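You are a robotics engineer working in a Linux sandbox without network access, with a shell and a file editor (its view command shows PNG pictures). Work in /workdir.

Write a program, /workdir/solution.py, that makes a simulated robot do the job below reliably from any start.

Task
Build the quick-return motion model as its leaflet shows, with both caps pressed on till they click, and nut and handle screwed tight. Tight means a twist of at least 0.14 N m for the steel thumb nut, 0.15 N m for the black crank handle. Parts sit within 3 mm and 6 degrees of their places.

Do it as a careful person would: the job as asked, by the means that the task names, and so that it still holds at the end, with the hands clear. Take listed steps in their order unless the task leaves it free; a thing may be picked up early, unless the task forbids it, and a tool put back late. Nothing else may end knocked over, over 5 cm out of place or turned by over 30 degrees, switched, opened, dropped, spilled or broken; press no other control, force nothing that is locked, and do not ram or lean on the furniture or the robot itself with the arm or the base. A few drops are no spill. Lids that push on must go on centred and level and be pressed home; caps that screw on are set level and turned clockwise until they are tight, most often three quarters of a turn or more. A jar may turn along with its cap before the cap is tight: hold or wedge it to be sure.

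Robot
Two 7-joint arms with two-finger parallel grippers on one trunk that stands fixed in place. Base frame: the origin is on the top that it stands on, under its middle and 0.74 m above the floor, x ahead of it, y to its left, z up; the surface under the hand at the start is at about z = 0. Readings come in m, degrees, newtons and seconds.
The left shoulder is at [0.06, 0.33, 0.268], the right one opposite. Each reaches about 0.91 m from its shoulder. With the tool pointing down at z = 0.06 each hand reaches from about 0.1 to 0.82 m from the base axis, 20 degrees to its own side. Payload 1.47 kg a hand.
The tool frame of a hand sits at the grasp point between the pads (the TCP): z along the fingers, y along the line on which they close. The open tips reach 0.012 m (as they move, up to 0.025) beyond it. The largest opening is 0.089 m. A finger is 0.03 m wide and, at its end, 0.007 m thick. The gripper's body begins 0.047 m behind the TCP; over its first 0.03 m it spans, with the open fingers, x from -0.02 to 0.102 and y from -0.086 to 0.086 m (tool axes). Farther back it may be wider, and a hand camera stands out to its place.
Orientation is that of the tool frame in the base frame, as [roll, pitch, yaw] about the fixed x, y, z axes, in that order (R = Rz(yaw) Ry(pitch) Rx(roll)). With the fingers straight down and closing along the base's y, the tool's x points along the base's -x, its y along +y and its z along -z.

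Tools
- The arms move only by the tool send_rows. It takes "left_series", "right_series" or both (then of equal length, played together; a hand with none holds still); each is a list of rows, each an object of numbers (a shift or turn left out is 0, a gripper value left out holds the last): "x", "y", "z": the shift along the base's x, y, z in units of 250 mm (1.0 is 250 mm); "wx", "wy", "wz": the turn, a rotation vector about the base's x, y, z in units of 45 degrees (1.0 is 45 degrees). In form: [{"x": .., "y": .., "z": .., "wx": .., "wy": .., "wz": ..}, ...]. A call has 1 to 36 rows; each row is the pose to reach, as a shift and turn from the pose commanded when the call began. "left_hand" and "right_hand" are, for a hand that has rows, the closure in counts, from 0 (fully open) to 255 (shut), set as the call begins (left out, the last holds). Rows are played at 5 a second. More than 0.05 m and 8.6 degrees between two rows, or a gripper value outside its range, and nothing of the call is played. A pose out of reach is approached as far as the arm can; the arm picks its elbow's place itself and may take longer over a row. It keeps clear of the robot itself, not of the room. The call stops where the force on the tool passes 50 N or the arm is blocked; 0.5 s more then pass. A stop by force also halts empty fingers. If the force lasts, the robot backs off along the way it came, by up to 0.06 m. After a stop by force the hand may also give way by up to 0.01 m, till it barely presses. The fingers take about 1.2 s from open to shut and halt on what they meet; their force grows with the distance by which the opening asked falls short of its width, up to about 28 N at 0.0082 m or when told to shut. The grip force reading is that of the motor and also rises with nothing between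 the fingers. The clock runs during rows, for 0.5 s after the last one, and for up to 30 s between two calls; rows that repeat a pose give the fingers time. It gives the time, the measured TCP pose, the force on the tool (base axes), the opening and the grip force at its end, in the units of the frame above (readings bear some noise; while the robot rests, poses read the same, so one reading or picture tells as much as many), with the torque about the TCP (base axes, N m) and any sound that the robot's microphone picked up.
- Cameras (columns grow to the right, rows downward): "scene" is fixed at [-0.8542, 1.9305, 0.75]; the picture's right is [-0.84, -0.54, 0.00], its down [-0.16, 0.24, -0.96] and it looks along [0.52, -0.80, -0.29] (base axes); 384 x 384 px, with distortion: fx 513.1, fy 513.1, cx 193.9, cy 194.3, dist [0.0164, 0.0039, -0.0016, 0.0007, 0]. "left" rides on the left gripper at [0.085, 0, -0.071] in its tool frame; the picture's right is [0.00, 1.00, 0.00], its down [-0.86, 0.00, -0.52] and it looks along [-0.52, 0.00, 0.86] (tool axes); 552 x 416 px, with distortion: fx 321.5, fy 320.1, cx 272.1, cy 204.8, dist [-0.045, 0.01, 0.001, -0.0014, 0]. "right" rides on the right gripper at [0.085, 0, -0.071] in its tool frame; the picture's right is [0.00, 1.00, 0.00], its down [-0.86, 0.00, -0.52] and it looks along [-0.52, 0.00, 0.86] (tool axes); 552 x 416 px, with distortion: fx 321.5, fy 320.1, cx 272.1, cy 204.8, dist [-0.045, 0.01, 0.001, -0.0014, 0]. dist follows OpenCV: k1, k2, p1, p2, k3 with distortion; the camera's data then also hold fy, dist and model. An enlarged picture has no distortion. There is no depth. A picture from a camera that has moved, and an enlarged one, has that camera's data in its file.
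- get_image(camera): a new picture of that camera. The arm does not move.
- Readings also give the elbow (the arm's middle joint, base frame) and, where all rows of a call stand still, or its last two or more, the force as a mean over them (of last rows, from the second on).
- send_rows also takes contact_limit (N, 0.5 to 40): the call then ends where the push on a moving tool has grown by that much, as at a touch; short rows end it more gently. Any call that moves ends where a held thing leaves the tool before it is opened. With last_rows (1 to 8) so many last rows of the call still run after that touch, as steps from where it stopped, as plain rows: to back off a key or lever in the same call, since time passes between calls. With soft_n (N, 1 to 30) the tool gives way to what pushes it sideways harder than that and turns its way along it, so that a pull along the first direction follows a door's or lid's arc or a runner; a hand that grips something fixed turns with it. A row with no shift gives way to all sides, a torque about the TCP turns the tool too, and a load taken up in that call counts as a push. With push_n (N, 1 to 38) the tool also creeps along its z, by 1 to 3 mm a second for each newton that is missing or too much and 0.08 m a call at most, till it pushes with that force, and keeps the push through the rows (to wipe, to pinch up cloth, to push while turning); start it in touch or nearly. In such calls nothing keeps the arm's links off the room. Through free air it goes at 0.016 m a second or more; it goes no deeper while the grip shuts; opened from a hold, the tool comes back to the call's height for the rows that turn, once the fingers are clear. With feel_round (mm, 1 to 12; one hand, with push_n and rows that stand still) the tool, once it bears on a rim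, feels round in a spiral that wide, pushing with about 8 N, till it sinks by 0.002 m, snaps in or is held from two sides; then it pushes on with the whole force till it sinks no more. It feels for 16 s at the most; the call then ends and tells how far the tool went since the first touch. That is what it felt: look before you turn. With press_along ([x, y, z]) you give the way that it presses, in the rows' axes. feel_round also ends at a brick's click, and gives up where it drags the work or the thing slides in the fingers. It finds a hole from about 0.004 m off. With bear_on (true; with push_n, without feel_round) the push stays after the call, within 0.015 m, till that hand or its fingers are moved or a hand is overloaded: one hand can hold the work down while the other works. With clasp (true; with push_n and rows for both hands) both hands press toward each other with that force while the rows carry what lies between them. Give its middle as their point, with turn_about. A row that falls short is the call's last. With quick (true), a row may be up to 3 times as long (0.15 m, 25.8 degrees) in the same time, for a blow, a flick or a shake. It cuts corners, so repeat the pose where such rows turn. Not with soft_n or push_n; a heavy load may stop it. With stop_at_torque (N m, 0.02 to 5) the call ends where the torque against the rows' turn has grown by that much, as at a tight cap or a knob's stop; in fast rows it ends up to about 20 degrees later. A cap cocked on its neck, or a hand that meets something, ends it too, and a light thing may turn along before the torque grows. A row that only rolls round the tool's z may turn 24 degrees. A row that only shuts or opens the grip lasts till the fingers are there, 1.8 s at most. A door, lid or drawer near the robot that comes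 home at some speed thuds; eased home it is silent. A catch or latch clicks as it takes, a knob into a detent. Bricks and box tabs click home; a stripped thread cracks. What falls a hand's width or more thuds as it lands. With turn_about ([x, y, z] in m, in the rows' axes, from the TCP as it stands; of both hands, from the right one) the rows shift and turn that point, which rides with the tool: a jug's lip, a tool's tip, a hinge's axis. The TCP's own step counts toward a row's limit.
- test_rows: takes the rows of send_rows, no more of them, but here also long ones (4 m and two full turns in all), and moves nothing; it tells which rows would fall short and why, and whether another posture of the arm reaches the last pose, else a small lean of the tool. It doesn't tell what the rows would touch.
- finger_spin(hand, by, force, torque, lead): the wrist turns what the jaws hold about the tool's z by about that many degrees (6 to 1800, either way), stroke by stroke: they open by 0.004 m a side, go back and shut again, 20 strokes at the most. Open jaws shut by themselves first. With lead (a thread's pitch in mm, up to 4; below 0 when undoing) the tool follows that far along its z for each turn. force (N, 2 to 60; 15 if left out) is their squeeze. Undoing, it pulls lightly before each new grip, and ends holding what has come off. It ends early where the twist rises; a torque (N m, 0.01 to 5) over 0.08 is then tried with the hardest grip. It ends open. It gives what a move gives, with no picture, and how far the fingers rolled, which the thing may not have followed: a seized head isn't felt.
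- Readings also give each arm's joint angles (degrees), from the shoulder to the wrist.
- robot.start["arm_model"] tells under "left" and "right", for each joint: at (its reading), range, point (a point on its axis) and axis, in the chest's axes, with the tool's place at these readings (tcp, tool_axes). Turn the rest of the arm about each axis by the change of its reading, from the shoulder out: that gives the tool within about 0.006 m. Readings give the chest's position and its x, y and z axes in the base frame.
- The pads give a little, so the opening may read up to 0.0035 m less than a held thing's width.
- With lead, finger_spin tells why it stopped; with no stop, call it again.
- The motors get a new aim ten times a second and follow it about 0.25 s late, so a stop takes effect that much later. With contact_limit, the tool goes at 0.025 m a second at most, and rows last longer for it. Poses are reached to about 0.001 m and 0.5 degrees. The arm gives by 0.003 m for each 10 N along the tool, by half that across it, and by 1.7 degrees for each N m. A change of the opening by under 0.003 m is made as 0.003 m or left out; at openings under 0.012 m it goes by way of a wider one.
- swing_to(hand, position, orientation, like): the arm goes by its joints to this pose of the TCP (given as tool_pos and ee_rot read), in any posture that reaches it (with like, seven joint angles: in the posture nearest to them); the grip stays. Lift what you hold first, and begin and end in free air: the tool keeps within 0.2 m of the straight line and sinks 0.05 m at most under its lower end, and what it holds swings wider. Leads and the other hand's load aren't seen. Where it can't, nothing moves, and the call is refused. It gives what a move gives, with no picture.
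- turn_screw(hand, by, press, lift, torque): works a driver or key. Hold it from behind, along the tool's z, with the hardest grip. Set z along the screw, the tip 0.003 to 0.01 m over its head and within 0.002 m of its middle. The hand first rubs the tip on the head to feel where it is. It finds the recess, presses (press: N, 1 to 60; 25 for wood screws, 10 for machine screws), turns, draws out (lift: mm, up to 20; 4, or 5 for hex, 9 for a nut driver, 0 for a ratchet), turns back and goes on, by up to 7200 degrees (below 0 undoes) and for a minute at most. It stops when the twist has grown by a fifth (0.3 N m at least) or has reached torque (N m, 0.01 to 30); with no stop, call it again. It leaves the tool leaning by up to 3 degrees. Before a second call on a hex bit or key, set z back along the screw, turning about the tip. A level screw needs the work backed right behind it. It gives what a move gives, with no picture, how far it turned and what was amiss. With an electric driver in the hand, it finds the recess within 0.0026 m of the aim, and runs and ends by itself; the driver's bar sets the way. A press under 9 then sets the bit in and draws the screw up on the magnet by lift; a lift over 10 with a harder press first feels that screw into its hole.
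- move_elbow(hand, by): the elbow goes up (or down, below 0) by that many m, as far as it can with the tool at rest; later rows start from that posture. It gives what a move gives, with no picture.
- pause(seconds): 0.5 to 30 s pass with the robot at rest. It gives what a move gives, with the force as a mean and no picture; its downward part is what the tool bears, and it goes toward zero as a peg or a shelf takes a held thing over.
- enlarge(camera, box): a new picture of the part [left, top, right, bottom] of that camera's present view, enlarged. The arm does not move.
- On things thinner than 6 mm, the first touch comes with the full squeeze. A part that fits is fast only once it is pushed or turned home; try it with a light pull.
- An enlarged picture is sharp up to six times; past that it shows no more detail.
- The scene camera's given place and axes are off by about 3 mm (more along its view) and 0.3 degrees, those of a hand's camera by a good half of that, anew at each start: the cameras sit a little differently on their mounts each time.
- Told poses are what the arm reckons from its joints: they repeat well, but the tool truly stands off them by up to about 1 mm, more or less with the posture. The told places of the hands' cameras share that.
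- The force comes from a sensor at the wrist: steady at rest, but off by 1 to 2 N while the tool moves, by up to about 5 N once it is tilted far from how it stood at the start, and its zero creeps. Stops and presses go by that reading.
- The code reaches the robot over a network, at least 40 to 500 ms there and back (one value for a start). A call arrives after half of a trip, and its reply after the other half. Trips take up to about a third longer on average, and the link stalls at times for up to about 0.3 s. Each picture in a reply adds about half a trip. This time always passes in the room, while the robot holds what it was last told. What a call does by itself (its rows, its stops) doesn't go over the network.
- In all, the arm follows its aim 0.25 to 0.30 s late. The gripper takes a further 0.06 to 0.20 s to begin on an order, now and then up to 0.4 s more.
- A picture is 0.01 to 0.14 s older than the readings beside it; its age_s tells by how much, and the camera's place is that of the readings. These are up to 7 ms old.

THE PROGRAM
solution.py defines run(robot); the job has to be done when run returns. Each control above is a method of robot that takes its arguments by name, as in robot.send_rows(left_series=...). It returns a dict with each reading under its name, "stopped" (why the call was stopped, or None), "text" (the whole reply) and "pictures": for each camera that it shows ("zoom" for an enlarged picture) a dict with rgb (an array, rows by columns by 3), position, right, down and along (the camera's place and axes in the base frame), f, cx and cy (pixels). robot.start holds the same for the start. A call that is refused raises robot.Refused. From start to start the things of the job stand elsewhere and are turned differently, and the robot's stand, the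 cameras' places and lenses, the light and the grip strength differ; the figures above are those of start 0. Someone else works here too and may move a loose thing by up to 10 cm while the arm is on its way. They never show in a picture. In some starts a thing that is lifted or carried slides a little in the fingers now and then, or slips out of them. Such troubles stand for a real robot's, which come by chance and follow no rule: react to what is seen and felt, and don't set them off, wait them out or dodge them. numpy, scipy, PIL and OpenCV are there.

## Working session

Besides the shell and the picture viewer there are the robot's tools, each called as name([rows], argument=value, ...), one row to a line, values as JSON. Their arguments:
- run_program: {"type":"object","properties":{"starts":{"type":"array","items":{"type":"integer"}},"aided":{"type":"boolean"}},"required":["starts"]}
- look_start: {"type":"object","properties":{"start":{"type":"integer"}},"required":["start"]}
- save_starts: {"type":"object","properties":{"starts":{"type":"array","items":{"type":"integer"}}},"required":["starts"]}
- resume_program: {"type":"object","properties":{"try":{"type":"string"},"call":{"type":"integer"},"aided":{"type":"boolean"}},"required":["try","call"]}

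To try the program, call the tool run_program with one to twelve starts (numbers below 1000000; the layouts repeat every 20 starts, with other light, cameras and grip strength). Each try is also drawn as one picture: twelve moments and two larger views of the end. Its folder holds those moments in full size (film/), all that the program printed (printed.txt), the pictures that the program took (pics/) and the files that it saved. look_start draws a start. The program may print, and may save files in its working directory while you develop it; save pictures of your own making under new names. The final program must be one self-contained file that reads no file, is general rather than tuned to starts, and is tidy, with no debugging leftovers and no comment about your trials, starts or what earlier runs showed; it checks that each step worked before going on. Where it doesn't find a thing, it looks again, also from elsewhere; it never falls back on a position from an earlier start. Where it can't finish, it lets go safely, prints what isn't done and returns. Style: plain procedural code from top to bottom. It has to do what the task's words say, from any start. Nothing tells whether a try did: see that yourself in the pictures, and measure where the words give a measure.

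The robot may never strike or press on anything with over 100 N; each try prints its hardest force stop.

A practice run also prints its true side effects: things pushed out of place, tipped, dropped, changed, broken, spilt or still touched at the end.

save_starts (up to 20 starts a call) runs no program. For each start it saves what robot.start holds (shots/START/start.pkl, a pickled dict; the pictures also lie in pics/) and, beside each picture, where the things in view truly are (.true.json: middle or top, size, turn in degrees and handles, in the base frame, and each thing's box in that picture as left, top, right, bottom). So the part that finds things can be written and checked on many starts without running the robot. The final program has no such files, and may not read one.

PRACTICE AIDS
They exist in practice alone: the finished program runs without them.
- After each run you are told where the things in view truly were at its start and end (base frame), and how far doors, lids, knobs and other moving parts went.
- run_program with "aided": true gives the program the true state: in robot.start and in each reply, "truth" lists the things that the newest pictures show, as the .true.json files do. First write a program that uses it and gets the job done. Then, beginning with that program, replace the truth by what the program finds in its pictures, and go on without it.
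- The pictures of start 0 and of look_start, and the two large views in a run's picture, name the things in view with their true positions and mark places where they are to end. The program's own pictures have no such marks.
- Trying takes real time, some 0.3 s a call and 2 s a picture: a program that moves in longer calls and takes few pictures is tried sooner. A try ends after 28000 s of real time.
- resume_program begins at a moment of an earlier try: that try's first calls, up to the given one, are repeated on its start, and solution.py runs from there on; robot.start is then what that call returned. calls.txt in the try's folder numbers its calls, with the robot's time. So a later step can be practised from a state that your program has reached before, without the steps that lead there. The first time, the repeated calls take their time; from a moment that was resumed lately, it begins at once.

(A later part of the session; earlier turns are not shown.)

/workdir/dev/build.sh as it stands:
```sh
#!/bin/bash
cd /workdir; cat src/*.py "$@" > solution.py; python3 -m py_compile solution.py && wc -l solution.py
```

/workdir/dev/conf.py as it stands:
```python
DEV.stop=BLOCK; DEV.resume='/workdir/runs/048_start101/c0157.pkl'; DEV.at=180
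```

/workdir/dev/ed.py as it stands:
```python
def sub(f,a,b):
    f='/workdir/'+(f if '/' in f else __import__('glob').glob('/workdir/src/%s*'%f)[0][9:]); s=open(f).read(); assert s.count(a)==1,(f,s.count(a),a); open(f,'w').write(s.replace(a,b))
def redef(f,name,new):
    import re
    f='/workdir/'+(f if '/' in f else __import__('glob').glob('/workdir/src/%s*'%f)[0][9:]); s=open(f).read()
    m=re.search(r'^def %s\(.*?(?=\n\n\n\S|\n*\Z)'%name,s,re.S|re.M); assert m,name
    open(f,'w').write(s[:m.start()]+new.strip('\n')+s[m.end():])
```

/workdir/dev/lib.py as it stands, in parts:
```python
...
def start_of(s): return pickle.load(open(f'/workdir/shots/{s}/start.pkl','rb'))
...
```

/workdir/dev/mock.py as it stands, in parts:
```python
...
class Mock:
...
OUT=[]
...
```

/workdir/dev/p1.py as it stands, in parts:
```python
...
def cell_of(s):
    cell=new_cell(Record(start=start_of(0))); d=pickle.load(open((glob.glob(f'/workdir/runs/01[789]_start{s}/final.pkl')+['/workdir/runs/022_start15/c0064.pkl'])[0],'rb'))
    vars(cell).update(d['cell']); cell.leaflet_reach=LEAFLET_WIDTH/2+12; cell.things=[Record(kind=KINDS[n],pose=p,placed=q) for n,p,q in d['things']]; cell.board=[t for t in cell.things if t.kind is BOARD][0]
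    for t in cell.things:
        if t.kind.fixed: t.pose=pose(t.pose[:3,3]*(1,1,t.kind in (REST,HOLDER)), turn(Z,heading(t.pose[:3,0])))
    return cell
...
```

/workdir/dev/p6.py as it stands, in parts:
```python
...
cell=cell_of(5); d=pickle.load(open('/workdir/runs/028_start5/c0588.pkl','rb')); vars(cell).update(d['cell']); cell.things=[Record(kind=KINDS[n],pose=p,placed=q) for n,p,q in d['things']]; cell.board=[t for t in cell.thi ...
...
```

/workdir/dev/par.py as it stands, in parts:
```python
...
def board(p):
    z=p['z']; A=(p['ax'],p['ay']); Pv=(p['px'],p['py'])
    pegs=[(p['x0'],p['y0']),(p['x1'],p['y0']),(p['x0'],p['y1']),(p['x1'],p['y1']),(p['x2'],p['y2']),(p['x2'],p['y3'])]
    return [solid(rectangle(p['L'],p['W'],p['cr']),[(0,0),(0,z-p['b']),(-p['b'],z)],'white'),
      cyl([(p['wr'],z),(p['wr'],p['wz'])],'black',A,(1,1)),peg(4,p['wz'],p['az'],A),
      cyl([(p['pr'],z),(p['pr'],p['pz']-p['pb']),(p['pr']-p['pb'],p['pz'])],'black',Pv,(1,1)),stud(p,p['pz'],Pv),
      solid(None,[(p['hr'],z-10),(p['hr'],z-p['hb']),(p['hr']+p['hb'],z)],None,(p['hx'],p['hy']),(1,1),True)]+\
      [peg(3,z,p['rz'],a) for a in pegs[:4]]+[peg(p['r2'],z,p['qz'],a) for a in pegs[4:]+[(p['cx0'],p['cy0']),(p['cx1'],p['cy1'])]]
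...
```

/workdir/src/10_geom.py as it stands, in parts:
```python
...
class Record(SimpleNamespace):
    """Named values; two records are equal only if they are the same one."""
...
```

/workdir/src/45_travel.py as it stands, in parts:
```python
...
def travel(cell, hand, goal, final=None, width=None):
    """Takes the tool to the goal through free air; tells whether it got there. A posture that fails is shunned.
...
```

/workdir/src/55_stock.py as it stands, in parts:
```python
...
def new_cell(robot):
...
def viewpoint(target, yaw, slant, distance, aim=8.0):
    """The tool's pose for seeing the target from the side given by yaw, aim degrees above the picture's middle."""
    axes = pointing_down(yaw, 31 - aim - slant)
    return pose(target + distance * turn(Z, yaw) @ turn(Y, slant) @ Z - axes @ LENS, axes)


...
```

```bash
cd /workdir && cat > /tmp/e.py <<'EOF'
exec(open('/workdir/dev/ed.py').read())
redef('55','overviews','''
def overviews(cell, spots):
    """Pictures round the spots (x, y, yaw), by the nearer hand and at the given yaw where that can be done."""
    views = []
    for x, y, yaw in spots:
        hands = sorted(cell.hands, key=lambda hand: -y * hand.outward)
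        for change, hand in itertools.product((0, -45, 45, -90, 90), hands):
            picture = overview(cell, hand, x, y, yaw + change)
            views += picture
            if picture:
                break
    return views
''')
EOF
python3 /tmp/e.py; cat > dev/q28.py <<'EOF'
import sys; A=sys.argv[1:]; sys.argv=sys.argv[:1]
exec(open('/workdir/dev/mock.py').read())
def overview(cell,hand,x,y,yaw=0.0):
    if not travel(cell, hand, viewpoint(np.array([x, y, 0]), yaw, 0, 420, 0)): return []
    OUT.append('%s%d'%(hand.name[0],yaw)); return [1]
for s in map(int,A):
    ref=cell_of(s); cell=new_cell(Record(start=start_of(s))); cell.robot=Mock(cell); OUT.clear(); t=time.time()
    def go(spots):
        for sp in spots:
            OUT.append('(%d,%d)'%sp[:2]); overviews(cell,[sp]) or OUT.append('NONE')
    go([(380,y,0) for y in (-330,330,-110,110)]); cell.middle=ref.middle; cell.wall=cell.middle-630; cell.board.pose=ref.board.pose
    go([(380, y, 0) for y in cell.middle + np.array([-400, 400]) if abs(y) > 430]+ [(290, cell.middle + y, 0) for y in (-430, 430, -190, 190)])
    print(s,'mid %.0f'%cell.middle,'%.0fs'%(time.time()-t),' '.join(OUT),flush=True)
EOF
python3 dev/q28.py $(seq 0 19)
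```

```text
0 mid 51 0s (380,-330) r0 (380,330) l0 (380,-110) r0 (380,110) l0 (380,451) l0 (290,-378) r0 (290,481) l-45 (290,-138) r0 (290,241) l0
1 mid 53 0s (380,-330) r0 (380,330) l0 (380,-110) r0 (380,110) l0 (380,453) l0 (290,-376) r0 (290,483) l-45 (290,-136) r0 (290,243) l0
2 mid -14 0s (380,-330) r0 (380,330) l0 (380,-110) r0 (380,110) l0 (290,-443) r-45 (290,416) l-45 (290,-203) l0 (290,176) l0
3 mid 62 0s (380,-330) r0 (380,330) l0 (380,-110) r0 (380,110) l0 (380,461) l0 (290,-368) r0 (290,491) l-45 (290,-128) r0 (290,251) l0
4 mid -37 0s (380,-330) r0 (380,330) l0 (380,-110) r0 (380,110) l0 (380,-436) r0 (290,-466) r-45 (290,393) l0 (290,-226) r0 (290,153) l0
5 mid -43 0s (380,-330) r0 (380,330) l0 (380,-110) r0 (380,110) l0 (380,-443) r0 (290,-473) r-45 (290,386) l0 (290,-233) r0 (290,146) l0
6 mid -194 0s (380,-330) r0 (380,330) l0 (380,-110) r0 (380,110) l0 (380,-593) r0 (290,-623) r0 (290,236) l0 (290,-383) r0 (290,-3) r0
7 mid -40 0s (380,-330) r0 (380,330) l0 (380,-110) r0 (380,110) l0 (380,-440) r0 (290,-470) r-45 (290,389) l0 (290,-230) r0 (290,149) l0
8 mid -35 0s (380,-330) r0 (380,330) l0 (380,-110) r0 (380,110) l0 (380,-435) r0 (290,-465) r-45 (290,394) l0 (290,-225) r0 (290,154) l0
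9 mid -190 0s (380,-330) r0 (380,330) l0 (380,-110) r0 (380,110) l0 (380,-589) r0 (290,-619) r0 (290,240) l0 (290,-379) r0 (290,0) l0
10 mid -110 0s (380,-330) r0 (380,330) l0 (380,-110) r0 (380,110) l0 (380,-510) r0 (290,-540) r0 (290,319) l0 (290,-300) r0 (290,79) l0
11 mid -84 0s (380,-330) r0 (380,330) l0 (380,-110) r0 (380,110) l0 (380,-484) r0 (290,-514) r0 (290,345) l0 (290,-274) r0 (290,105) l0
12 mid 157 3s (380,-330) r0 (380,330) l0 (380,-110) r0 (380,110) l0 (380,557) l0 (290,-272) [Tl arm3] r-45 (290,587) l0 (290,-32) l0 (290,347) l0
13 mid -43 0s (380,-330) r0 (380,330) l0 (380,-110) r0 (380,110) l0 (380,-443) r0 (290,-473) r-45 (290,386) l0 (290,-233) r0 (290,146) l0
14 mid -40 0s (380,-330) r0 (380,330) l0 (380,-110) r0 (380,110) l0 (380,-439) r0 (290,-469) r-45 (290,390) l0 (290,-229) r0 (290,150) l0
15 mid -100 0s (380,-330) r0 (380,330) l0 (380,-110) r0 (380,110) l0 (380,-499) r0 (290,-529) r0 (290,330) l0 (290,-289) r0 (290,90) l0
16 mid -88 0s (380,-330) r0 (380,330) l0 (380,-110) r0 (380,110) l0 (380,-487) r0 (290,-517) r0 (290,342) l0 (290,-277) r0 (290,102) l0
17 mid -137 0s (380,-330) r0 (380,330) l0 (380,-110) r0 (380,110) l0 (380,-536) r0 (290,-566) r0 (290,293) l0 (290,-326) r0 (290,53) l0
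18 mid -67 0s (380,-330) r0 (380,330) l0 (380,-110) r0 (380,110) l0 (380,-466) r0 (290,-496) r0 (290,363) l0 (290,-256) r0 (290,123) l0
19 mid -147 0s (380,-330) r0 (380,330) l0 (380,-110) r0 (380,110) l0 (380,-546) r0 (290,-576) r0 (290,283) l0 (290,-336) r0 (290,43) l0
```

```bash
cd /workdir && : > dev/conf.py && dev/build.sh dev/t_log.py && mkdir -p bak/src10 && cp src/* bak/src10/
```

```text
2762 solution.py
```

run_program(starts=[107,115,117,118,132,121,126,122], aided=true)

```text
start 107: the program ran to its end; ended at 1078 s after 603 calls; force stops 0; side effects: none; picture: runs/050_start107/film.png
truly, at the start (base frame, m): motion board middle [0.322, -0.041, 0.028], turned -173.0 degrees; blue crank wheel middle [0.187, 0.228, 0.027], turned 158.0 degrees; orange timing pin middle [0.454, 0.215, 0.026], turned -177.0 degrees; yellow slotted arm middle [0.24, 0.428, 0.02], turned -1.0 degrees; brass slide block middle [0.403, 0.172, 0.013], turned -77.0 degrees; guide rail middle [0.355, -0.493, 0.013], turned 111.0 degrees; guide rail middle [0.284, -0.303, 0.015], turned -90.0 degrees; green ram middle [0.185, -0.361, 0.027], turned 89.0 degrees; black link middle [0.271, -0.433, 0.021], turned 0.0 degrees; curved red arrow middle [0.413, -0.355, 0.014], turned -128.0 degrees; double red arrow middle [0.519, -0.454, 0.013], turned -12.0 degrees; white push cap middle [0.461, 0.395, 0.015], turned 174.0 degrees; white push cap middle [0.303, 0.27, 0.015], turned -31.0 degrees; steel thumb nut middle [0.399, 0.333, 0.015], turned -64.0 degrees; black crank handle middle [0.474, 0.346, 0.019], turned -71.0 degrees; motion model leaflet middle [0.622, 0.019, 0.133], turned -93.0 degrees
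truly, at the end (base frame, m): motion board middle [0.322, -0.042, 0.028], turned -173.0 degrees; blue crank wheel middle [0.355, -0.07, 0.038], turned -174.0 degrees; orange timing pin middle [0.352, -0.037, 0.026], turned 135.0 degrees; yellow slotted arm middle [0.358, -0.092, 0.049], turned -161.0 degrees; brass slide block middle [0.358, -0.092, 0.042], turned -160.0 degrees; guide rail middle [0.214, -0.018, 0.023], turned -173.0 degrees; guide rail middle [0.254, -0.014, 0.023], turned 7.0 degrees; green ram middle [0.239, -0.055, 0.038], turned -173.0 degrees; black link middle [0.25, -0.09, 0.048], turned 108.0 degrees; curved red arrow middle [0.351, -0.013, 0.022], turned -173.0 degrees; double red arrow middle [0.182, -0.022, 0.022], turned -173.0 degrees; white push cap middle [0.239, -0.055, 0.058], turned 92.0 degrees; white push cap middle [0.262, -0.126, 0.058], turned -40.0 degrees; steel thumb nut middle [0.455, -0.058, 0.051], turned 35.0 degrees; black crank handle middle [0.357, -0.092, 0.058], turned -135.0 degrees; parts board middle [0.356, -0.355, 0.009], turned -90.0 degrees
The model is built: both caps clicked, and the nut and the handle are tight.

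start 115: the program ran to its end; ended at 1256 s after 620 calls; force stops 0; side effects: none; picture: runs/050_start115/film.png
truly, at the start (base frame, m): motion board middle [0.279, -0.1, 0.028], turned -90.0 degrees; blue crank wheel middle [0.247, 0.252, 0.027], turned 112.0 degrees; orange timing pin middle [0.489, 0.318, 0.026], turned -77.0 degrees; yellow slotted arm middle [0.4, 0.393, 0.02], turned -3.0 degrees; brass slide block middle [0.461, 0.248, 0.013], turned -139.0 degrees; guide rail middle [0.239, -0.396, 0.015], turned 79.0 degrees; guide rail middle [0.396, -0.364, 0.015], turned 4.0 degrees; green ram middle [0.342, -0.36, 0.03], turned 82.0 degrees; black link middle [0.265, -0.486, 0.021], turned 1.0 degrees; curved red arrow middle [0.355, -0.544, 0.012], turned -160.0 degrees; double red arrow middle [0.477, -0.437, 0.014], turned 62.0 degrees; white push cap middle [0.459, 0.173, 0.015], turned -93.0 degrees; white push cap middle [0.336, 0.338, 0.015], turned -116.0 degrees; steel thumb nut middle [0.337, 0.274, 0.015], turned -15.0 degrees; black crank handle middle [0.405, 0.176, 0.019], turned 168.0 degrees; parts board middle [0.349, -0.407, 0.009], turned -89.0 degrees
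truly, at the end (base frame, m): motion board middle [0.279, -0.099, 0.028], turned -90.0 degrees; blue crank wheel middle [0.311, -0.07, 0.038], turned -91.0 degrees; orange timing pin middle [0.278, -0.069, 0.026], turned -84.0 degrees; yellow slotted arm middle [0.333, -0.07, 0.048], turned -78.0 degrees; brass slide block middle [0.333, -0.071, 0.042], turned -169.0 degrees; guide rail middle [0.242, -0.203, 0.023], turned 90.0 degrees; guide rail middle [0.242, -0.163, 0.023], turned 90.0 degrees; green ram middle [0.28, -0.184, 0.038], turned 90.0 degrees; black link middle [0.317, -0.177, 0.048], turned 11.0 degrees; curved red arrow middle [0.254, -0.067, 0.022], turned -90.0 degrees; double red arrow middle [0.242, -0.235, 0.022], turned 90.0 degrees; white push cap middle [0.28, -0.184, 0.058], turned -135.0 degrees; white push cap middle [0.354, -0.17, 0.058], turned -163.0 degrees; steel thumb nut middle [0.311, 0.03, 0.051], turned -59.0 degrees; black crank handle middle [0.333, -0.07, 0.058], turned 125.0 degrees; parts board middle [0.349, 0.273, 0.014], turned -93.0 degrees
The model is built: both caps clicked, and the nut and the handle are tight.

start 117: the program ran to its end; ended at 1315 s after 628 calls; force stops 0; side effects: none; picture: runs/050_start117/film.png
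truly, at the start (base frame, m): motion board middle [0.293, -0.136, 0.028], turned -91.0 degrees; blue crank wheel middle [0.188, 0.158, 0.027], turned -98.0 degrees; orange timing pin middle [0.378, 0.043, 0.018], turned -12.0 degrees; yellow slotted arm middle [0.307, 0.348, 0.02], turned -14.0 degrees; brass slide block middle [0.247, 0.262, 0.013], turned 48.0 degrees; guide rail middle [0.213, -0.402, 0.015], turned -61.0 degrees; guide rail middle [0.331, -0.474, 0.015], turned 126.0 degrees; green ram middle [0.377, -0.372, 0.03], turned 139.0 degrees; black link middle [0.229, -0.549, 0.021], turned -8.0 degrees; curved red arrow middle [0.462, -0.444, 0.014], turned -4.0 degrees; double red arrow middle [0.411, -0.589, 0.014], turned -6.0 degrees; white push cap middle [0.284, 0.097, 0.015], turned 119.0 degrees; white push cap middle [0.479, 0.275, 0.015], turned 19.0 degrees; steel thumb nut middle [0.428, 0.075, 0.015], turned 4.0 degrees; black crank handle middle [0.277, 0.138, 0.019], turned -170.0 degrees; parts board middle [0.323, -0.483, 0.009], turned -98.0 degrees
truly, at the end (base frame, m): motion board middle [0.292, -0.136, 0.028], turned -91.0 degrees; blue crank wheel middle [0.324, -0.106, 0.038], turned -92.0 degrees; orange timing pin middle [0.291, -0.106, 0.026], turned -57.0 degrees; yellow slotted arm middle [0.346, -0.106, 0.048], turned -78.0 degrees; brass slide block middle [0.346, -0.107, 0.042], turned 102.0 degrees; guide rail middle [0.255, -0.199, 0.023], turned -91.0 degrees; guide rail middle [0.254, -0.239, 0.023], turned 89.0 degrees; green ram middle [0.294, -0.221, 0.038], turned 89.0 degrees; black link middle [0.331, -0.214, 0.048], turned 11.0 degrees; curved red arrow middle [0.267, -0.103, 0.022], turned -90.0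 degrees; double red arrow middle [0.254, -0.271, 0.022], turned 90.0 degrees; white push cap middle [0.367, -0.207, 0.058], turned 73.0 degrees; white push cap middle [0.294, -0.221, 0.058], turned -40.0 degrees; steel thumb nut middle [0.325, -0.006, 0.051], turned -19.0 degrees; black crank handle middle [0.346, -0.107, 0.058], turned 154.0 degrees; parts board middle [0.315, 0.217, 0.014], turned -97.0 degrees
The model is built: both caps clicked, and the nut and the handle are tight.

start 118: the program ran to its end; ended at 1251 s after 660 calls; force stops 0; side effects: none; picture: runs/050_start118/film.png
truly, at the start (base frame, m): motion board middle [0.325, -0.067, 0.028], turned 3.0 degrees; blue crank wheel middle [0.187, 0.235, 0.027], turned -95.0 degrees; orange timing pin middle [0.29, 0.148, 0.026], turned 163.0 degrees; yellow slotted arm middle [0.252, 0.342, 0.025], turned 174.0 degrees; brass slide block middle [0.363, 0.22, 0.013], turned 31.0 degrees; guide rail middle [0.239, -0.281, 0.015], turned -80.0 degrees; guide rail middle [0.525, -0.405, 0.007], turned -2.0 degrees; green ram middle [0.435, -0.441, 0.03], turned 6.0 degrees; black link middle [0.259, -0.459, 0.021], turned 10.0 degrees; curved red arrow middle [0.369, -0.245, 0.014], turned 144.0 degrees; double red arrow middle [0.356, -0.412, 0.014], turned -172.0 degrees; white push cap middle [0.256, 0.114, 0.007], turned 19.0 degrees; white push cap middle [0.289, 0.227, 0.015], turned 36.0 degrees; steel thumb nut middle [0.513, 0.241, 0.007], turned -113.0 degrees; black crank handle middle [0.432, 0.353, 0.019], turned 81.0 degrees; motion model leaflet middle [0.626, -0.032, 0.133], turned -90.0 degrees
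truly, at the end (base frame, m): motion board middle [0.325, -0.067, 0.028], turned 3.0 degrees; blue crank wheel middle [0.293, -0.036, 0.038], turned 3.0 degrees; orange timing pin middle [0.294, -0.069, 0.026], turned 149.0 degrees; yellow slotted arm middle [0.292, -0.015, 0.049], turned 15.0 degrees; brass slide block middle [0.292, -0.015, 0.042], turned 16.0 degrees; guide rail middle [0.391, -0.099, 0.023], turned -177.0 degrees; guide rail middle [0.43, -0.097, 0.023], turned -177.0 degrees; green ram middle [0.408, -0.062, 0.038], turned 3.0 degrees; black link middle [0.399, -0.025, 0.048], turned 103.0 degrees; curved red arrow middle [0.293, -0.093, 0.022], turned 3.0 degrees; double red arrow middle [0.462, -0.095, 0.022], turned 3.0 degrees; white push cap middle [0.408, -0.062, 0.058], turned 21.0 degrees; white push cap middle [0.391, 0.012, 0.058], turned 23.0 degrees; steel thumb nut middle [0.193, -0.042, 0.051], turned 173.0 degrees; black crank handle middle [0.292, -0.014, 0.058], turned 15.0 degrees; parts board middle [0.328, -0.367, 0.009], turned -80.0 degrees
The model is built: both caps clicked, and the nut and the handle are tight.

start 132: the program ran to its end; ended at 1112 s after 619 calls; force stops 0; side effects: none; picture: runs/050_start132/film.png
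truly, at the start (base frame, m): motion board middle [0.321, 0.157, 0.028], turned -90.0 degrees; blue crank wheel middle [0.187, 0.447, 0.027], turned -133.0 degrees; orange timing pin middle [0.257, 0.535, 0.026], turned 159.0 degrees; yellow slotted arm middle [0.219, 0.587, 0.025], turned 176.0 degrees; brass slide block middle [0.482, 0.467, 0.013], turned 153.0 degrees; guide rail middle [0.192, -0.172, 0.015], turned -2.0 degrees; guide rail middle [0.338, -0.325, 0.013], turned -114.0 degrees; green ram middle [0.393, -0.237, 0.03], turned -50.0 degrees; black link middle [0.263, -0.265, 0.021], turned 3.0 degrees; curved red arrow middle [0.287, -0.178, 0.014], turned -54.0 degrees; double red arrow middle [0.238, -0.073, 0.014], turned 94.0 degrees; white push cap middle [0.467, 0.58, 0.015], turned -134.0 degrees; white push cap middle [0.443, 0.436, 0.015], turned -25.0 degrees; steel thumb nut middle [0.403, 0.568, 0.015], turned 125.0 degrees; black crank handle middle [0.372, 0.475, 0.019], turned 164.0 degrees; motion model leaflet middle [0.629, 0.204, 0.133], turned -90.0 degrees
truly, at the end (base frame, m): motion board middle [0.321, 0.157, 0.028], turned -90.0 degrees; blue crank wheel middle [0.353, 0.187, 0.038], turned -91.0 degrees; orange timing pin middle [0.32, 0.187, 0.026], turned 101.0 degrees; yellow slotted arm middle [0.375, 0.188, 0.049], turned -77.0 degrees; guide rail middle [0.286, 0.053, 0.023], turned 90.0 degrees; guide rail middle [0.286, 0.093, 0.023], turned -90.0 degrees; green ram middle [0.324, 0.073, 0.038], turned -90.0 degrees; black link middle [0.362, 0.081, 0.048], turned 11.0 degrees; curved red arrow middle [0.296, 0.19, 0.022], turned -89.0 degrees; double red arrow middle [0.286, 0.021, 0.022], turned 90.0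 degrees; white push cap middle [0.399, 0.088, 0.058], turned 151.0 degrees; white push cap middle [0.324, 0.073, 0.058], turned -84.0 degrees; steel thumb nut middle [0.352, 0.288, 0.052], turned 58.0 degrees; black crank handle middle [0.375, 0.187, 0.058], turned 94.0 degrees; motion model leaflet middle [0.629, 0.204, 0.133], turned -90.0 degrees; parts board middle [0.344, -0.183, 0.009], turned -87.0 degrees
The model is built: both caps clicked, and the nut and the handle are tight.

start 121: the program ran to its end; ended at 813 s after 607 calls; force stops 0; side effects: none; picture: runs/050_start121/film.png
truly, at the start (base frame, m): motion board middle [0.281, 0.054, 0.028], turned -87.0 degrees; blue crank wheel middle [0.206, 0.369, 0.027], turned -8.0 degrees; orange timing pin middle [0.359, 0.287, 0.026], turned -138.0 degrees; yellow slotted arm middle [0.457, 0.437, 0.02], turned -28.0 degrees; brass slide block middle [0.29, 0.29, 0.013], turned -7.0 degrees; guide rail middle [0.343, -0.209, 0.015], turned 11.0 degrees; guide rail middle [0.487, -0.375, 0.006], turned -93.0 degrees; green ram middle [0.474, -0.255, 0.03], turned -89.0 degrees; black link middle [0.225, -0.346, 0.021], turned -4.0 degrees; curved red arrow middle [0.257, -0.189, 0.014], turned -135.0 degrees; double red arrow middle [0.345, -0.363, 0.014], turned -173.0 degrees; white push cap middle [0.478, 0.393, 0.015], turned 177.0 degrees; steel thumb nut middle [0.428, 0.36, 0.015], turned 112.0 degrees; black crank handle middle [0.333, 0.384, 0.019], turned 106.0 degrees; motion model leaflet middle [0.624, 0.04, 0.133], turned -90.0 degrees; parts board middle [0.315, -0.274, 0.009], turned -94.0 degrees
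truly, at the end (base frame, m): motion board middle [0.281, 0.054, 0.028], turned -87.0 degrees; blue crank wheel middle [0.312, 0.085, 0.038], turned -86.0 degrees; orange timing pin middle [0.279, 0.083, 0.026], turned -135.0 degrees; yellow slotted arm middle [0.334, 0.086, 0.048], turned -75.0 degrees; brass slide block middle [0.334, 0.086, 0.042], turned -75.0 degrees; guide rail middle [0.242, -0.034, 0.022], turned -165.0 degrees; guide rail middle [0.487, -0.375, 0.006], turned -93.0 degrees; green ram middle [0.474, -0.255, 0.03], turned -89.0 degrees; black link middle [0.225, -0.346, 0.021], turned -4.0 degrees; curved red arrow middle [0.257, -0.19, 0.014], turned -135.0 degrees; double red arrow middle [0.345, -0.363, 0.014], turned -173.0 degrees; white push cap middle [0.478, 0.393, 0.015], turned 177.0 degrees; steel thumb nut middle [0.428, 0.36, 0.015], turned 112.0 degrees; black crank handle middle [0.333, 0.384, 0.019], turned 106.0 degrees; parts board middle [0.323, 0.41, 0.014], turned -81.0 degrees; parts board middle [0.315, -0.274, 0.009], turned -94.0 degrees
Not fitted: guide rail, guide rail, ram, link, push cap, push cap, crank handle, thumb nut, double arrow, curved arrow

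start 126: the program ran to its end; ended at 1072 s after 584 calls; force stops 0; side effects: none; picture: runs/050_start126/film.png
truly, at the start (base frame, m): motion board middle [0.326, -0.194, 0.028], turned -94.0 degrees; blue crank wheel middle [0.185, 0.075, 0.026], turned -57.0 degrees; orange timing pin middle [0.525, 0.114, 0.018], turned 64.0 degrees; yellow slotted arm middle [0.491, 0.215, 0.023], turned -16.0 degrees; brass slide block middle [0.296, 0.137, 0.013], turned 161.0 degrees; guide rail middle [0.291, -0.449, 0.015], turned -94.0 degrees; guide rail middle [0.351, -0.482, 0.015], turned 87.0 degrees; green ram middle [0.226, -0.501, 0.03], turned -170.0 degrees; black link middle [0.266, -0.626, 0.021], turned -4.0 degrees; curved red arrow middle [0.47, -0.54, 0.014], turned 92.0 degrees; double red arrow middle [0.187, -0.627, 0.013], turned 176.0 degrees; white push cap middle [0.237, 0.165, 0.015], turned 71.0 degrees; white push cap middle [0.321, 0.187, 0.015], turned -130.0 degrees; steel thumb nut middle [0.394, 0.082, 0.015], turned -173.0 degrees; black crank handle middle [0.352, 0.002, 0.019], turned 14.0 degrees; parts board middle [0.356, 0.125, 0.014], turned -90.0 degrees
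truly, at the end (base frame, m): motion board middle [0.326, -0.194, 0.028], turned -94.0 degrees; blue crank wheel middle [0.36, -0.166, 0.038], turned -95.0 degrees; orange timing pin middle [0.327, -0.164, 0.026], turned 74.0 degrees; yellow slotted arm middle [0.382, -0.167, 0.048], turned -81.0 degrees; brass slide block middle [0.382, -0.168, 0.042], turned 99.0 degrees; guide rail middle [0.286, -0.256, 0.023], turned -94.0 degrees; guide rail middle [0.283, -0.295, 0.023], turned 86.0 degrees; green ram middle [0.324, -0.279, 0.038], turned -94.0 degrees; black link middle [0.361, -0.274, 0.048], turned 8.0 degrees; curved red arrow middle [0.303, -0.16, 0.022], turned -94.0 degrees; double red arrow middle [0.281, -0.328, 0.022], turned -94.0 degrees; white push cap middle [0.397, -0.269, 0.058], turned -5.0 degrees; white push cap middle [0.324, -0.279, 0.058], turned -164.0 degrees; steel thumb nut middle [0.366, -0.066, 0.051], turned 160.0 degrees; black crank handle middle [0.381, -0.168, 0.058], turned -29.0 degrees; motion model leaflet middle [0.626, -0.19, 0.133], turned -90.0 degrees
The model is built: both caps clicked, and the nut and the handle are tight.

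start 122: the program ran to its end; ended at 1366 s after 740 calls; force stops 0; side effects: none; picture: runs/050_start122/film.png
truly, at the start (base frame, m): motion board middle [0.263, -0.013, 0.028], turned -178.0 degrees; blue crank wheel middle [0.264, 0.263, 0.027], turned -90.0 degrees; orange timing pin middle [0.296, 0.418, 0.026], turned 128.0 degrees; yellow slotted arm middle [0.363, 0.408, 0.02], turned 86.0 degrees; brass slide block middle [0.273, 0.182, 0.005], turned -178.0 degrees; guide rail middle [0.256, -0.27, 0.015], turned -97.0 degrees; guide rail middle [0.397, -0.187, 0.015], turned 61.0 degrees; green ram middle [0.373, -0.398, 0.03], turned 44.0 degrees; curved red arrow middle [0.417, -0.279, 0.014], turned 33.0 degrees; double red arrow middle [0.475, -0.396, 0.014], turned -150.0 degrees; white push cap middle [0.332, 0.47, 0.008], turned 2.0 degrees; white push cap middle [0.478, 0.198, 0.015], turned -150.0 degrees; steel thumb nut middle [0.226, 0.356, 0.015], turned -150.0 degrees; black crank handle middle [0.476, 0.406, 0.019], turned -73.0 degrees; motion model leaflet middle [0.626, 0.01, 0.133], turned -90.0 degrees; parts board middle [0.356, 0.325, 0.014], turned -90.0 degrees
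truly, at the end (base frame, m): motion board middle [0.263, -0.014, 0.028], turned -178.0 degrees; blue crank wheel middle [0.294, -0.044, 0.038], turned -180.0 degrees; orange timing pin middle [0.293, -0.011, 0.026], turned 34.0 degrees; yellow slotted arm middle [0.295, -0.067, 0.049], turned -165.0 degrees; brass slide block middle [0.294, -0.067, 0.042], turned -165.0 degrees; guide rail middle [0.158, 0.019, 0.023], turned -178.0 degrees; guide rail middle [0.198, 0.02, 0.023], turned -178.0 degrees; green ram middle [0.179, -0.02, 0.038], turned -178.0 degrees; black link middle [0.188, -0.056, 0.048], turned 103.0 degrees; curved red arrow middle [0.295, 0.013, 0.022], turned -178.0 degrees; double red arrow middle [0.126, 0.017, 0.022], turned 2.0 degrees; white push cap middle [0.196, -0.093, 0.058], turned -16.0 degrees; white push cap middle [0.179, -0.02, 0.058], turned -177.0 degrees; steel thumb nut middle [0.394, -0.04, 0.051], turned 116.0 degrees; black crank handle middle [0.294, -0.066, 0.058], turned -122.0 degrees; parts board middle [0.356, 0.325, 0.014], turned -90.0 degrees
The model is built: both caps clicked, and the nut and the handle are tight.
```

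```bash
cd /workdir; awk '/STEP guide rail/{f=1} f' runs/050_start121/log.txt | grep -v "adjust True" | cut -c1-210 | head -120
```

```text
 377  447 STEP guide rail 0
 377  447    REFUSED swing_to it found no way there; nothing moved
 378  450    REFUSED swing_to it found no way there; nothing moved
 378  450   TRAVEL FAILED right [ 354.9 -273.7  176.1] -> [ 297.1 -199.2  129.1] lean 21 yaw -6
 384  459  inspect guide rail True [ 341.4 -204.2   11.7] s0.45 err [-1.6  4.8 -3.3] tilt 0/0 cpu 3.1
 384  459  plan right cost 1.16 open +18 pitch 0 lean 0 yaw 101 at [ 0.  0. -1.] cpu 0.5
 391  473    . send_rows {'contact_limit': 5} | row 6 (right hand): TOUCH {} at [ 340.5 -203.8   32.9] F [-1.0, 0.0, 1.0] M [-0.01, -0.08, 0.0] w 30.5 rot [-179.9, -0.1, 101.4] 
 391  473   advance left 3.8 F [-1.  0.  1.] off [0.64, 0.42]
 393  476  grip False w 88.3/12.0
 399  481  inspect guide rail True [ 342.  -204.3   12. ] s0.47 err [-1.   4.7 -3. ] tilt 0/0 cpu 3.4
 399  481  plan left cost 1.37 open +18 pitch 0 lean 0 yaw -79 at [ 0.  0. -1.] cpu 0.3
 407  497    . send_rows {'contact_limit': 5} | row 6 (left hand): TOUCH {} at [ 342.7 -206.3   33.2] F [-0.1, -0.3, 1.7] M [0.08, -0.01, 0.0] w 30.0 rot [180.0, 0.0, -78.5] 
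 407  497   advance left 3.7 F [-0.1 -0.3  1.7] off [0.02, -0.19]
 409  500  grip False w 88.3/12.0
 416  508  inspect guide rail True [ 341.6 -204.2   11.6] s0.47 err [-1.4  4.8 -3.4] tilt 0/0 cpu 3.5
 416  508  plan right cost 1.66 open +18 pitch 0 lean 0 yaw 101 at [ 0.  0. -1.] cpu 0.3
 423  522    . send_rows {'contact_limit': 5} | row 5 (right hand): TOUCH {} at [ 340.6 -203.7   33.2] F [-0.3, -0.1, 0.1] M [0.03, 0.0, 0.01] w 30.0 rot [-179.9, 0.0, 101.5] 
 423  522   advance left 4.1 F [-0.3 -0.1  0.1] off [0.45, 0.34]
 425  526  grip False w 88.8/12.0
 431  531  inspect guide rail True [ 342.5 -208.9   11.8] s0.49 err [-0.5  0.1 -3.2] tilt 0/0 cpu 3.4
 431  531  plan left cost 1.88 open +18 pitch 0 lean 0 yaw -79 at [ 0.  0. -1.] cpu 0.3
 439  548    . send_rows {'contact_limit': 5} | row 7 (left hand): TOUCH {} at [ 343.3 -208.8   33.2] F [-0.8, -0.7, 1.7] M [0.14, -0.11, 0.01] w 30.0 rot [179.9, 0.0, -78.6] 
 439  548   advance left 4.0 F [-0.8 -0.7  1.7] off [-0.0, -0.2]
 441  551  grip False w 88.8/12.0
 448  559  inspect guide rail True [ 341.8 -204.    12.1] s0.48 err [-1.2  5.  -2.9] tilt 0/0 cpu 3.7
 448  559  plan right cost 2.16 open +18 pitch 0 lean 0 yaw 101 at [ 0.  0. -1.] cpu 0.3
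 455  574    . send_rows {'contact_limit': 5} | row 6 (right hand): TOUCH {} at [ 340.5 -204.    33.1] F [-0.7, 0.1, 0.9] M [-0.02, -0.05, 0.02] w 29.5 rot [-179.9, 0.1, 101.3] 
 455  574   advance left 3.5 F [-0.7  0.1  0.9] off [0.34, 0.41]
 457  577  grip False w 88.8/12.0
 463  582  inspect guide rail True [ 342.7 -207.9   12.4] s0.47 err [-0.3  1.1 -2.6] tilt 0/0 cpu 3.4
 463  582  plan left cost 2.38 open +18 pitch 0 lean 0 yaw -79 at [ 0.  0. -1.] cpu 0.3
 471  599    . send_rows {'contact_limit': 5} | row 6 (left hand): TOUCH {} at [ 343.3 -208.2   33.1] F [-0.7, -0.3, 1.7] M [0.07, -0.09, 0.0] w 29.5 rot [-179.9, 0.0, -78.6] 
 471  599   advance left 3.3 F [-0.7 -0.3  1.7] off [0.27, -0.12]
 473  602  grip False w 88.8/12.0
 474  604    REFUSED swing_to it found no way there; nothing moved
 475  606    REFUSED swing_to it found no way there; nothing moved
 475  606   TRAVEL FAILED right [ 329.6 -450.1  510.4] -> [ 296.6 -202.6  126. ] lean 21 yaw -7
 481  612  inspect guide rail True [ 342.5 -208.2   12. ] s0.49 err [-0.5  0.8 -3. ] tilt 0/0 cpu 3.4
 481  612  plan right cost 2.66 open +18 pitch 0 lean 0 yaw 101 at [ 0.  0. -1.] cpu 0.3
 488  626    . send_rows {'contact_limit': 5} | row 6 (right hand): TOUCH {} at [ 340.5 -207.6   33.1] F [-0.3, -0.1, -0.3] M [0.02, -0.02, 0.01] w 30.0 rot [-179.9, 0.0, 101.3] 
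 488  626   advance left 3.7 F [-0.3 -0.1 -0.3] off [0.23, -0.21]
 490  629  grip False w 88.8/12.0
 496  634  inspect guide rail True [ 342.6 -208.3   12.5] s0.50 err [-0.4  0.7 -2.5] tilt 0/0 cpu 3.4
 496  634  plan left cost 2.88 open +18 pitch 0 lean 0 yaw -79 at [ 0.  0. -1.] cpu 0.3
 504  650    . send_rows {'contact_limit': 5} | row 7 (left hand): TOUCH {} at [ 342.5 -208.7   32.9] F [-0.7, 0.2, 1.5] M [0.02, -0.09, -0.01] w 29.5 rot [-180.0, 0.1, -78.1] 
 504  650   advance left 3.0 F [-0.7  0.2  1.5] off [0.11, -0.03]
 506  653  grip False w 88.8/12.0
 513  661  inspect guide rail True [ 342.7 -208.    12.4] s0.50 err [-0.3  1.  -2.6] tilt 0/0 cpu 3.7
 513  661  plan right cost 3.16 open +18 pitch 0 lean 0 yaw 101 at [ 0.  0. -1.] cpu 0.4
 520  676    . send_rows {'contact_limit': 5} | row 6 (right hand): TOUCH {} at [ 341.  -207.3   33. ] F [-0.1, 0.3, 0.4] M [-0.03, 0.01, -0.01] w 30.0 rot [179.9, -0.2, 101.2] 
 520  676   advance left 3.2 F [-0.1  0.3  0.4] off [0.56, 0.29]
 522  679  grip False w 88.3/12.0
 528  684  inspect guide rail True [ 342.3 -209.    11.3] s0.49 err [-0.7  0.  -3.7] tilt 0/0 cpu 3.6
 528  684  plan left cost 3.38 open +18 pitch 0 lean 0 yaw -79 at [ 0.  0. -1.] cpu 0.3
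 536  700    . send_rows {'contact_limit': 5} | row 6 (left hand): TOUCH {} at [ 343.7 -208.5   32.9] F [-0.7, -0.1, 1.6] M [0.07, -0.09, 0.0] w 29.5 rot [180.0, -0.1, -77.4] 
 536  700   advance left 4.1 F [-0.7 -0.1  1.6] off [0.51, 0.18]
 538  703  grip False w 88.3/12.0
 545  711  inspect guide rail True [ 342.  -203.7   12.7] s0.49 err [-1.   5.3 -2.3] tilt 0/0 cpu 3.4
 545  711  plan right cost 3.66 open +18 pitch 0 lean 0 yaw 101 at [ 0.  0. -1.] cpu 0.3
 552  726    . send_rows {'contact_limit': 5} | row 7 (right hand): TOUCH {} at [ 340.1 -203.9   32.9] F [-0.1, -0.2, 0.3] M [0.05, 0.01, 0.0] w 29.5 rot [180.0, 0.0, 101.4] 
 552  726   advance left 2.7 F [-0.1 -0.2  0.3] off [0.1, 0.33]
 553  727  grip True w 12.0/12.0
 557  731   load e0.28 d [-1.24, -0.11, -0.01] [-0.4  5.3 -1.9] err [-0.8  4.1 -1.9] tilt 5/0 cpu 0.6
 563  737   seat True board e0.34 d[-3.  -0.6 -0.5] cpu 0.4
 566  739   load e0.29 d [-0.01, 0.01, -0.03] [-0.   0.  -0.1] err [ 4.2 -0.2 -2.6] tilt 0/5 cpu 0.6
 568  743    . send_rows {'contact_limit': 5} | row 5 (right hand): TOUCH {} at [250.7 -13.5  57.4] F [-0.2, -0.2, -0.1] M [0.02, -0.03, 0.0] w 12.0 rot [-179.6, 5.0, 1.0] 
 568  743   advance left 16.2 F [-0.2 -0.2 -0.1] off [0.59, 0.53]
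 569  746    . send_rows {'push_n': 10} |  {} at [250.9 -12.6  52.2] F [-1.7, -1.6, 8.8] M [-0.03, -0.22, -0.04] w 12.0 rot [-179.5, 4.9, 0.9] 
 570  762    . send_rows {'push_n': 10, 'feel_round': 3} |  {'the right tool went since the first touch': '[0.0003, -0.0027, -0.0007]'} at [251.1 -15.2  51.4] F [1.8, 0.7, 6.2] M [0.05, 0.14, -0.06] w 12.0 rot 
 571  765    . send_rows {'push_n': 10} |  {} at [250.8 -15.   51.4] F [1.6, -0.7, 8.0] M [0.1, -0.06, -0.08] w 12.0 rot [-179.1, 5.2, 0.8] 
 572  777    . send_rows {'push_n': 10, 'feel_round': 3} | row 1 (right hand): it sank and bears again, or is held from two sides {'the right tool went since the first touch': '[-0.0006, -0.008, -0.0072]'} at [
 572  777   slide_on True short 1 height 1.0 goal z 42.2 err [ 2.7  9.2 -7.7] tilt 0/7
 581  785   true_pose e0.07 d [0.2 0.  0.3] [0.3 0.9 0.3] err [ 4.9 20.2  0.6] tilt 1/90 arm [0]
 581  785  seated False e0.08 d [0. 0. 0.] truth vs seat err [ 4.7 20.2  0.3] tilt 0/90
 599  801  inspect guide rail True [240.1 -31.2  21.6] s0.43 err [-1.9  2.8 -0.4] tilt 90/90 cpu 9.4
 599  801  plan None cpu 3.4
 599  801  SHOVE False
 599  801 FAILED guide rail
 601  813 END real 1301 cpu 207 rss 555
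```

```bash
cd /workdir && cat src/20_parts.py
```

```text
# ---------------------------------------------------------------- the kit

BOARD_TOP, TRAY_TOP = 16.0, 8.0
AXLE, PIVOT, TIMING_HOLE = np.array([-30.0, 32.0]), np.array([-130.0, 32.0]), np.array([-30.0, -1.0])
CRANK, ARM_LENGTH, LINK_LENGTH = 22.0, 205.0, 75.0
RAM_TRACK, RAIL_TRACKS, RAIL_MIDDLE, ARROW_PLACE = 84.0, (64.5, 103.5), -36.0, (136.0, -36.0)
WHEEL_LEVEL, ARM_LEVEL, LINK_LEVEL = 19.0, 37.0, 46.0


def stud(bottom, shoulder, top, at):
    return solid(None, [(4, bottom), (4, shoulder - 0.5), (3.5, shoulder), (3, shoulder + 0.01), (3, top - 1), (2, top)],
                 "steel", at, (1, 1))


def polar(radius, angle, centre=(0, 0)):
    return arc(centre, radius, angle, angle, 1)[0]


def board_bodies():
    rail_pegs = [(x, RAIL_MIDDLE + y) for x in RAIL_TRACKS for y in (-48, 48)]
    arrow_pegs = [np.add(ARROW_PLACE, (0, y)) for y in (-22, 22)] + [polar(64, a, AXLE) for a in (-125, -80)]
    return [solid(rectangle(316, 212, 4), [(0, 0), (0, BOARD_TOP - 0.6), (-0.6, BOARD_TOP)], "white"),
            solid(None, [(12, BOARD_TOP), (12, WHEEL_LEVEL)], "black", AXLE, (1, 1)), peg(4, WHEEL_LEVEL, 35, AXLE),
            solid(None, [(13, BOARD_TOP), (13, ARM_LEVEL - 0.3), (12.7, ARM_LEVEL)], "black", PIVOT, (1, 1)),
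            stud(ARM_LEVEL, 46, 56, PIVOT),
            solid(None, [(3.15, 6), (3.15, BOARD_TOP - 0.3), (3.45, BOARD_TOP)], None, TIMING_HOLE, (1, 1), True),
            *[peg(3, BOARD_TOP, 28, at) for at in rail_pegs], *[peg(2.5, BOARD_TOP, 25, at) for at in arrow_pegs]]


def wheel_bodies():
    return [solid(None, bevelled(0, 8, 0.4, 44), "blue"),
            solid(rectangle(46, 24, 12), [(0, 8), (0, 17.7), (-0.3, 18)], "blue", (CRANK / 2, 0), (1, 1)),
            stud(18, 28, 38, (CRANK, 0)), bore(4.25, 0, 18), bore(3.25, 0, 8, (-33, 0))]


def arm_bodies():
    half = np.vstack([arc((ARM_LENGTH, 0), 10, 0, 90, 7), arc((134, 9.5), 8, 3.6, 90, 6),
                      arc((66, 9.5), 8, 90, 176.4, 6), arc((0, 0), 10, 90, 180, 7)])
    return [solid(np.vstack([half, half[-2:0:-1] * (1, -1)]), bevelled(0, 8, 0.4), "yellow"),
            peg(3, 8, 23, (ARM_LENGTH, 0)), bore(4.25, 0, 8, bevel=0.4),
            solid(rectangle(68.4, 20.8), bevelled(0, 8, -0.4), None, (100.2, 0), hole=True)]


def block_bodies():
    lower = [(-1.1, 0), (-0.85, 0.25), (-0.85, 1.15), (-0.5, 1.16), (0, 1.65)]
    return [solid(rectangle(20, 20), lower + [(grow, 10 - z) for grow, z in lower[::-1]], "brass"), bore(4.28, 0, 10)]


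def double_arrow_bodies():
    half = np.array([(54, 0), (32, 14), (32, 6.5), (-32, 6.5), (-32, 14)])
    return [solid(np.vstack([half, -half]), bevelled(0, 12, 0.3), "red"), *[bore(2.8, 0, 12, (x, 0)) for x in (-22, 22)]]


def curved_arrow_bodies():
    outline = np.vstack([arc((0, 0), 70.5, -135, -68.7, 16), polar(78.2, -68.7), polar(66.3, -47.3), polar(49.8, -68.7),
                         arc((0, 0), 57.5, -68.7, -135, 16)])
    return [solid(outline, bevelled(0, 12, 0.3), "red"), *[bore(2.8, 0, 12, polar(64, a)) for a in (-125, -80)]]


def faces(width, length, bottom, top, at=(0, 0), angle=0.0, cost=0.0, roll=0.0):
    """Two opposite faces that the fingers can take; they run along the x axis of the frame."""
    spots = np.meshgrid(np.linspace(-length / 2, length / 2, 7), [0], np.linspace(-0.45, 0.45, 9) * (top - bottom))
    return Record(frame=pose((*at, (bottom + top) / 2), turn(Z, angle) @ turn(X, roll)), width=width, length=length,
                  cost=cost, spots=np.reshape(spots, (3, -1)).T)


def round_faces(radius, bottom, top):
    return [faces(2 * radius, 0, bottom, top, angle=angle) for angle in range(0, 180, 15)]


def top_and_bottom(height, length, breadth, at=(0, 0), angle=0.0):
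    """The top and the bottom of a part as faces to take it by when it lies on its side."""
    return faces(height, length, (height - breadth) / 2, (height + breadth) / 2, at, angle, roll=90)


def kind(name, bodies, step, grips=(), spins=1, flips=False, rests=((X, 0),), twins=(), fixed=False):
    """A kind of thing. spins: in how many ways it looks the same when turned about z (0 for a round thing);
    flips: it is the same upside down; rests: the turns that lay it on a side on which it can rest;
    twins: the turns, with shifts along x, after which it has nearly the same outline."""
    model = shape(bodies, step)
    turns = [turn(Z, 360 / (spins or 24) * i) for i in range(spins or 24)]
    turns += [turn(X, 180) @ rotation for rotation in turns if flips]
    points = np.vstack([model.edge[model.crease], model.skin])
    slab = np.array([model.bounds[0], (*model.bounds[1, :2], bodies[0].profile[-1, 1])]) if model.radius > 150 else None
    if slab is not None:
        points = points[(points[:, 2] > slab[1, 2] + 0.1) | (np.arange(len(points)) < model.crease.sum())]
    cloud = points[np.unique(np.floor(points / 1.6), axis=0, return_index=True)[1]]
    return Record(name=name, model=model, grips=grips, spins=spins, flips=flips, fixed=fixed, slab=slab, cloud=cloud,
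                  rests=[turn(*rest) for rest in rests], grasps=None,
                  twins=[shifted(turned_about(np.eye(4), model.centre, turn(axis, angle)), x * X) for axis, angle, x in twins],
                  alike=[turned_about(np.eye(4), model.centre * flips, rotation) for rotation in turns])


FACE_OR_SIDE, EITHER_FACE, ANY_WAY = ((X, 0), (X, 90)), ((X, 0), (X, 180)), ((X, 0), (X, 90), (X, 180))
BOARD = kind("motion board", board_bodies(), 1.5, fixed=True)
TRAY = kind("parts board", [solid(rectangle(260, 320), [(0, 0), (0, TRAY_TOP - 0.8), (-0.8, TRAY_TOP)], "sky")], 3.0, spins=2, fixed=True)
REST = kind("wooden rest", [solid(rectangle(28, 8), [(0, 0), (0, 10)], "wood")], 1.0, spins=2, fixed=True)
HOLDER = kind("pin holder", [solid(None, [(8, 0), (8, 19)], "wood"), bore(3.5, 0, 19)], 1.0, spins=0, fixed=True)
TRAY_FITTINGS = ([(HOLDER, (92, -1.7)), (REST, (-87.3, 73.3)), (REST, (-87.3, -76.7))],
                 [(REST, (78, -62)), (REST, (78, -108))])
LEAFLET_WIDTH, LEAFLET_LEAN = 420.0, 27.0
WHEEL = kind("crank wheel", wheel_bodies(), 1.5, [faces(24, 22, 8, 18, (CRANK / 2, 0))], rests=EITHER_FACE)
PIN = kind("timing pin", [solid(None, [(8, 19), (8, 34), (7, 35)], "orange"),
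                          solid(None, [(1.8, 0), (3, 1.2), (3, 19)], "steel", ends=(-1, -1))],
           0.7, round_faces(8, 19, 34), spins=0, rests=ANY_WAY)
ARM = kind("slotted arm", arm_bodies(), 1.5,
           [faces(35, 28, 0, 8, (x, 0), cost=cost) for x, cost in ((100, 0), (84, 0.1), (116, 0.2))]
           + [faces(20, 28, 0, 8, (x, 0), cost=cost) for x, cost in ((38, 0.6), (162, 0.9))],
           rests=EITHER_FACE, twins=[(Z, 180, 0), (Z, 180, 4.6), (Z, 180, -4.6), (Z, 0, 4.6), (Z, 0, -4.6)])
BLOCK = kind("slide block", block_bodies(), 0.7, [faces(20, 19, 1.5, 8.5, angle=a) for a in (0, 90)] + [top_and_bottom(10, 18, 18)],
             spins=4, flips=True, rests=FACE_OR_SIDE)
RAIL = kind("guide rail", [solid(rectangle(128, 12, 1), bevelled(0, 14, 0.5), "steel"),
                           *[bore(3.2, 0, 14, (x, 0), 0.5) for x in (-48, 48)]],
            1.0, [faces(12, 28, 0, 14, (x, 0), cost=abs(x) / 40) for x in (0, -18, 18, -36, 36)]
            + [top_and_bottom(14, 28, 12, (x, 0)) for x in (-48, 48)],
            spins=2, flips=True, rests=FACE_OR_SIDE, twins=[(X, 90, 0)])
RAM = kind("ram", [solid(rectangle(44, 26), [(-0.3, 0), (0, 0.3), (0, 29.2), (-0.8, 30)], "green"), peg(3, 30, 44)],
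           1.0, [faces(26, 28, 14, 29), faces(44, 25, 14, 29, angle=90, cost=0.3)], spins=2,
           rests=((X, 0), (X, 90), (Y, 90)))
LINK = kind("link", [solid(rectangle(93, 18, 9), bevelled(0, 6, 0.4), "black"),
                     *[bore(3.3, 0, 6, (x, 0), 0.4) for x in (-LINK_LENGTH / 2, LINK_LENGTH / 2)]],
            1.0, [faces(18, 28, 0, 6, (x, 0), cost=abs(x) / 20) for x in (0, -4, 4, -14, 14)], spins=2, flips=True)
CAP = kind("push cap", [solid(None, [(7.5, 0), (8, 0.5), (8, 11.5), (6.5, 13)], "white"),
                        solid(None, [(3.7, 0), (3.1, 0.6), (3.1, 9)], None, ends=(-1, -1), hole=True)],
           0.7, round_faces(8, 0.5, 11.5) + [top_and_bottom(13, 12, 12)], spins=0, rests=ANY_WAY, twins=[(X, 180, 0)])
NUT = kind("thumb nut", [solid(None, bevelled(3, 13, 0.3, 10.7), "steel"),
                         solid(None, [(7, 0), (7.5, 0.5), (7.5, 3)], "steel", ends=(-1, -1)), bore(3.3, 0, 13, bevel=0.7)],
           0.7, round_faces(10.7, 3, 13) + [top_and_bottom(13, 13, 13)], spins=0, rests=ANY_WAY, twins=[(X, 180, 0)])
HANDLE = kind("crank handle", [solid(None, [(12.6, 0), (12.9, 0.3), (12.9, 10.8), (12.4, 11.1), (12.4, 19), (9.4, 22)],
                                     "black"),
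                               solid(None, [(3.9, 0), (3.3, 0.6), (3.3, 12)], None, ends=(-1, -1), hole=True)],
              0.7, round_faces(12.9, 0.5, 19) + [top_and_bottom(22, 17, 17)], spins=0, rests=ANY_WAY, twins=[(X, 180, 0)])
DOUBLE_ARROW = kind("double arrow", double_arrow_bodies(), 1.0,
                    [faces(13, 28, 0, 12, (x, 0), cost=abs(x) / 30) for x in (0, -8, 8, -14, 14)]
                    + [faces(13, 10, 0, 12, (x, 0), cost=1.5) for x in (-21, -17, 17, 21)]
                    + [top_and_bottom(12, 28, 13, (x, 0)) for x in (0, -18, 18)], spins=2, flips=True, rests=FACE_OR_SIDE)
CURVED_ARROW = kind("curved arrow", curved_arrow_bodies(), 1.0,
                    [faces(14.6, 28, 0, 12, polar(63.2, a), a + 90, abs(a + 100) / 40) for a in range(-120, -85, 5)]
                    + [top_and_bottom(12, 28, 12, polar(63.2, a), a + 90) for a in (-115, -100, -85)],
                    rests=(*ANY_WAY, (X, -90)))
```

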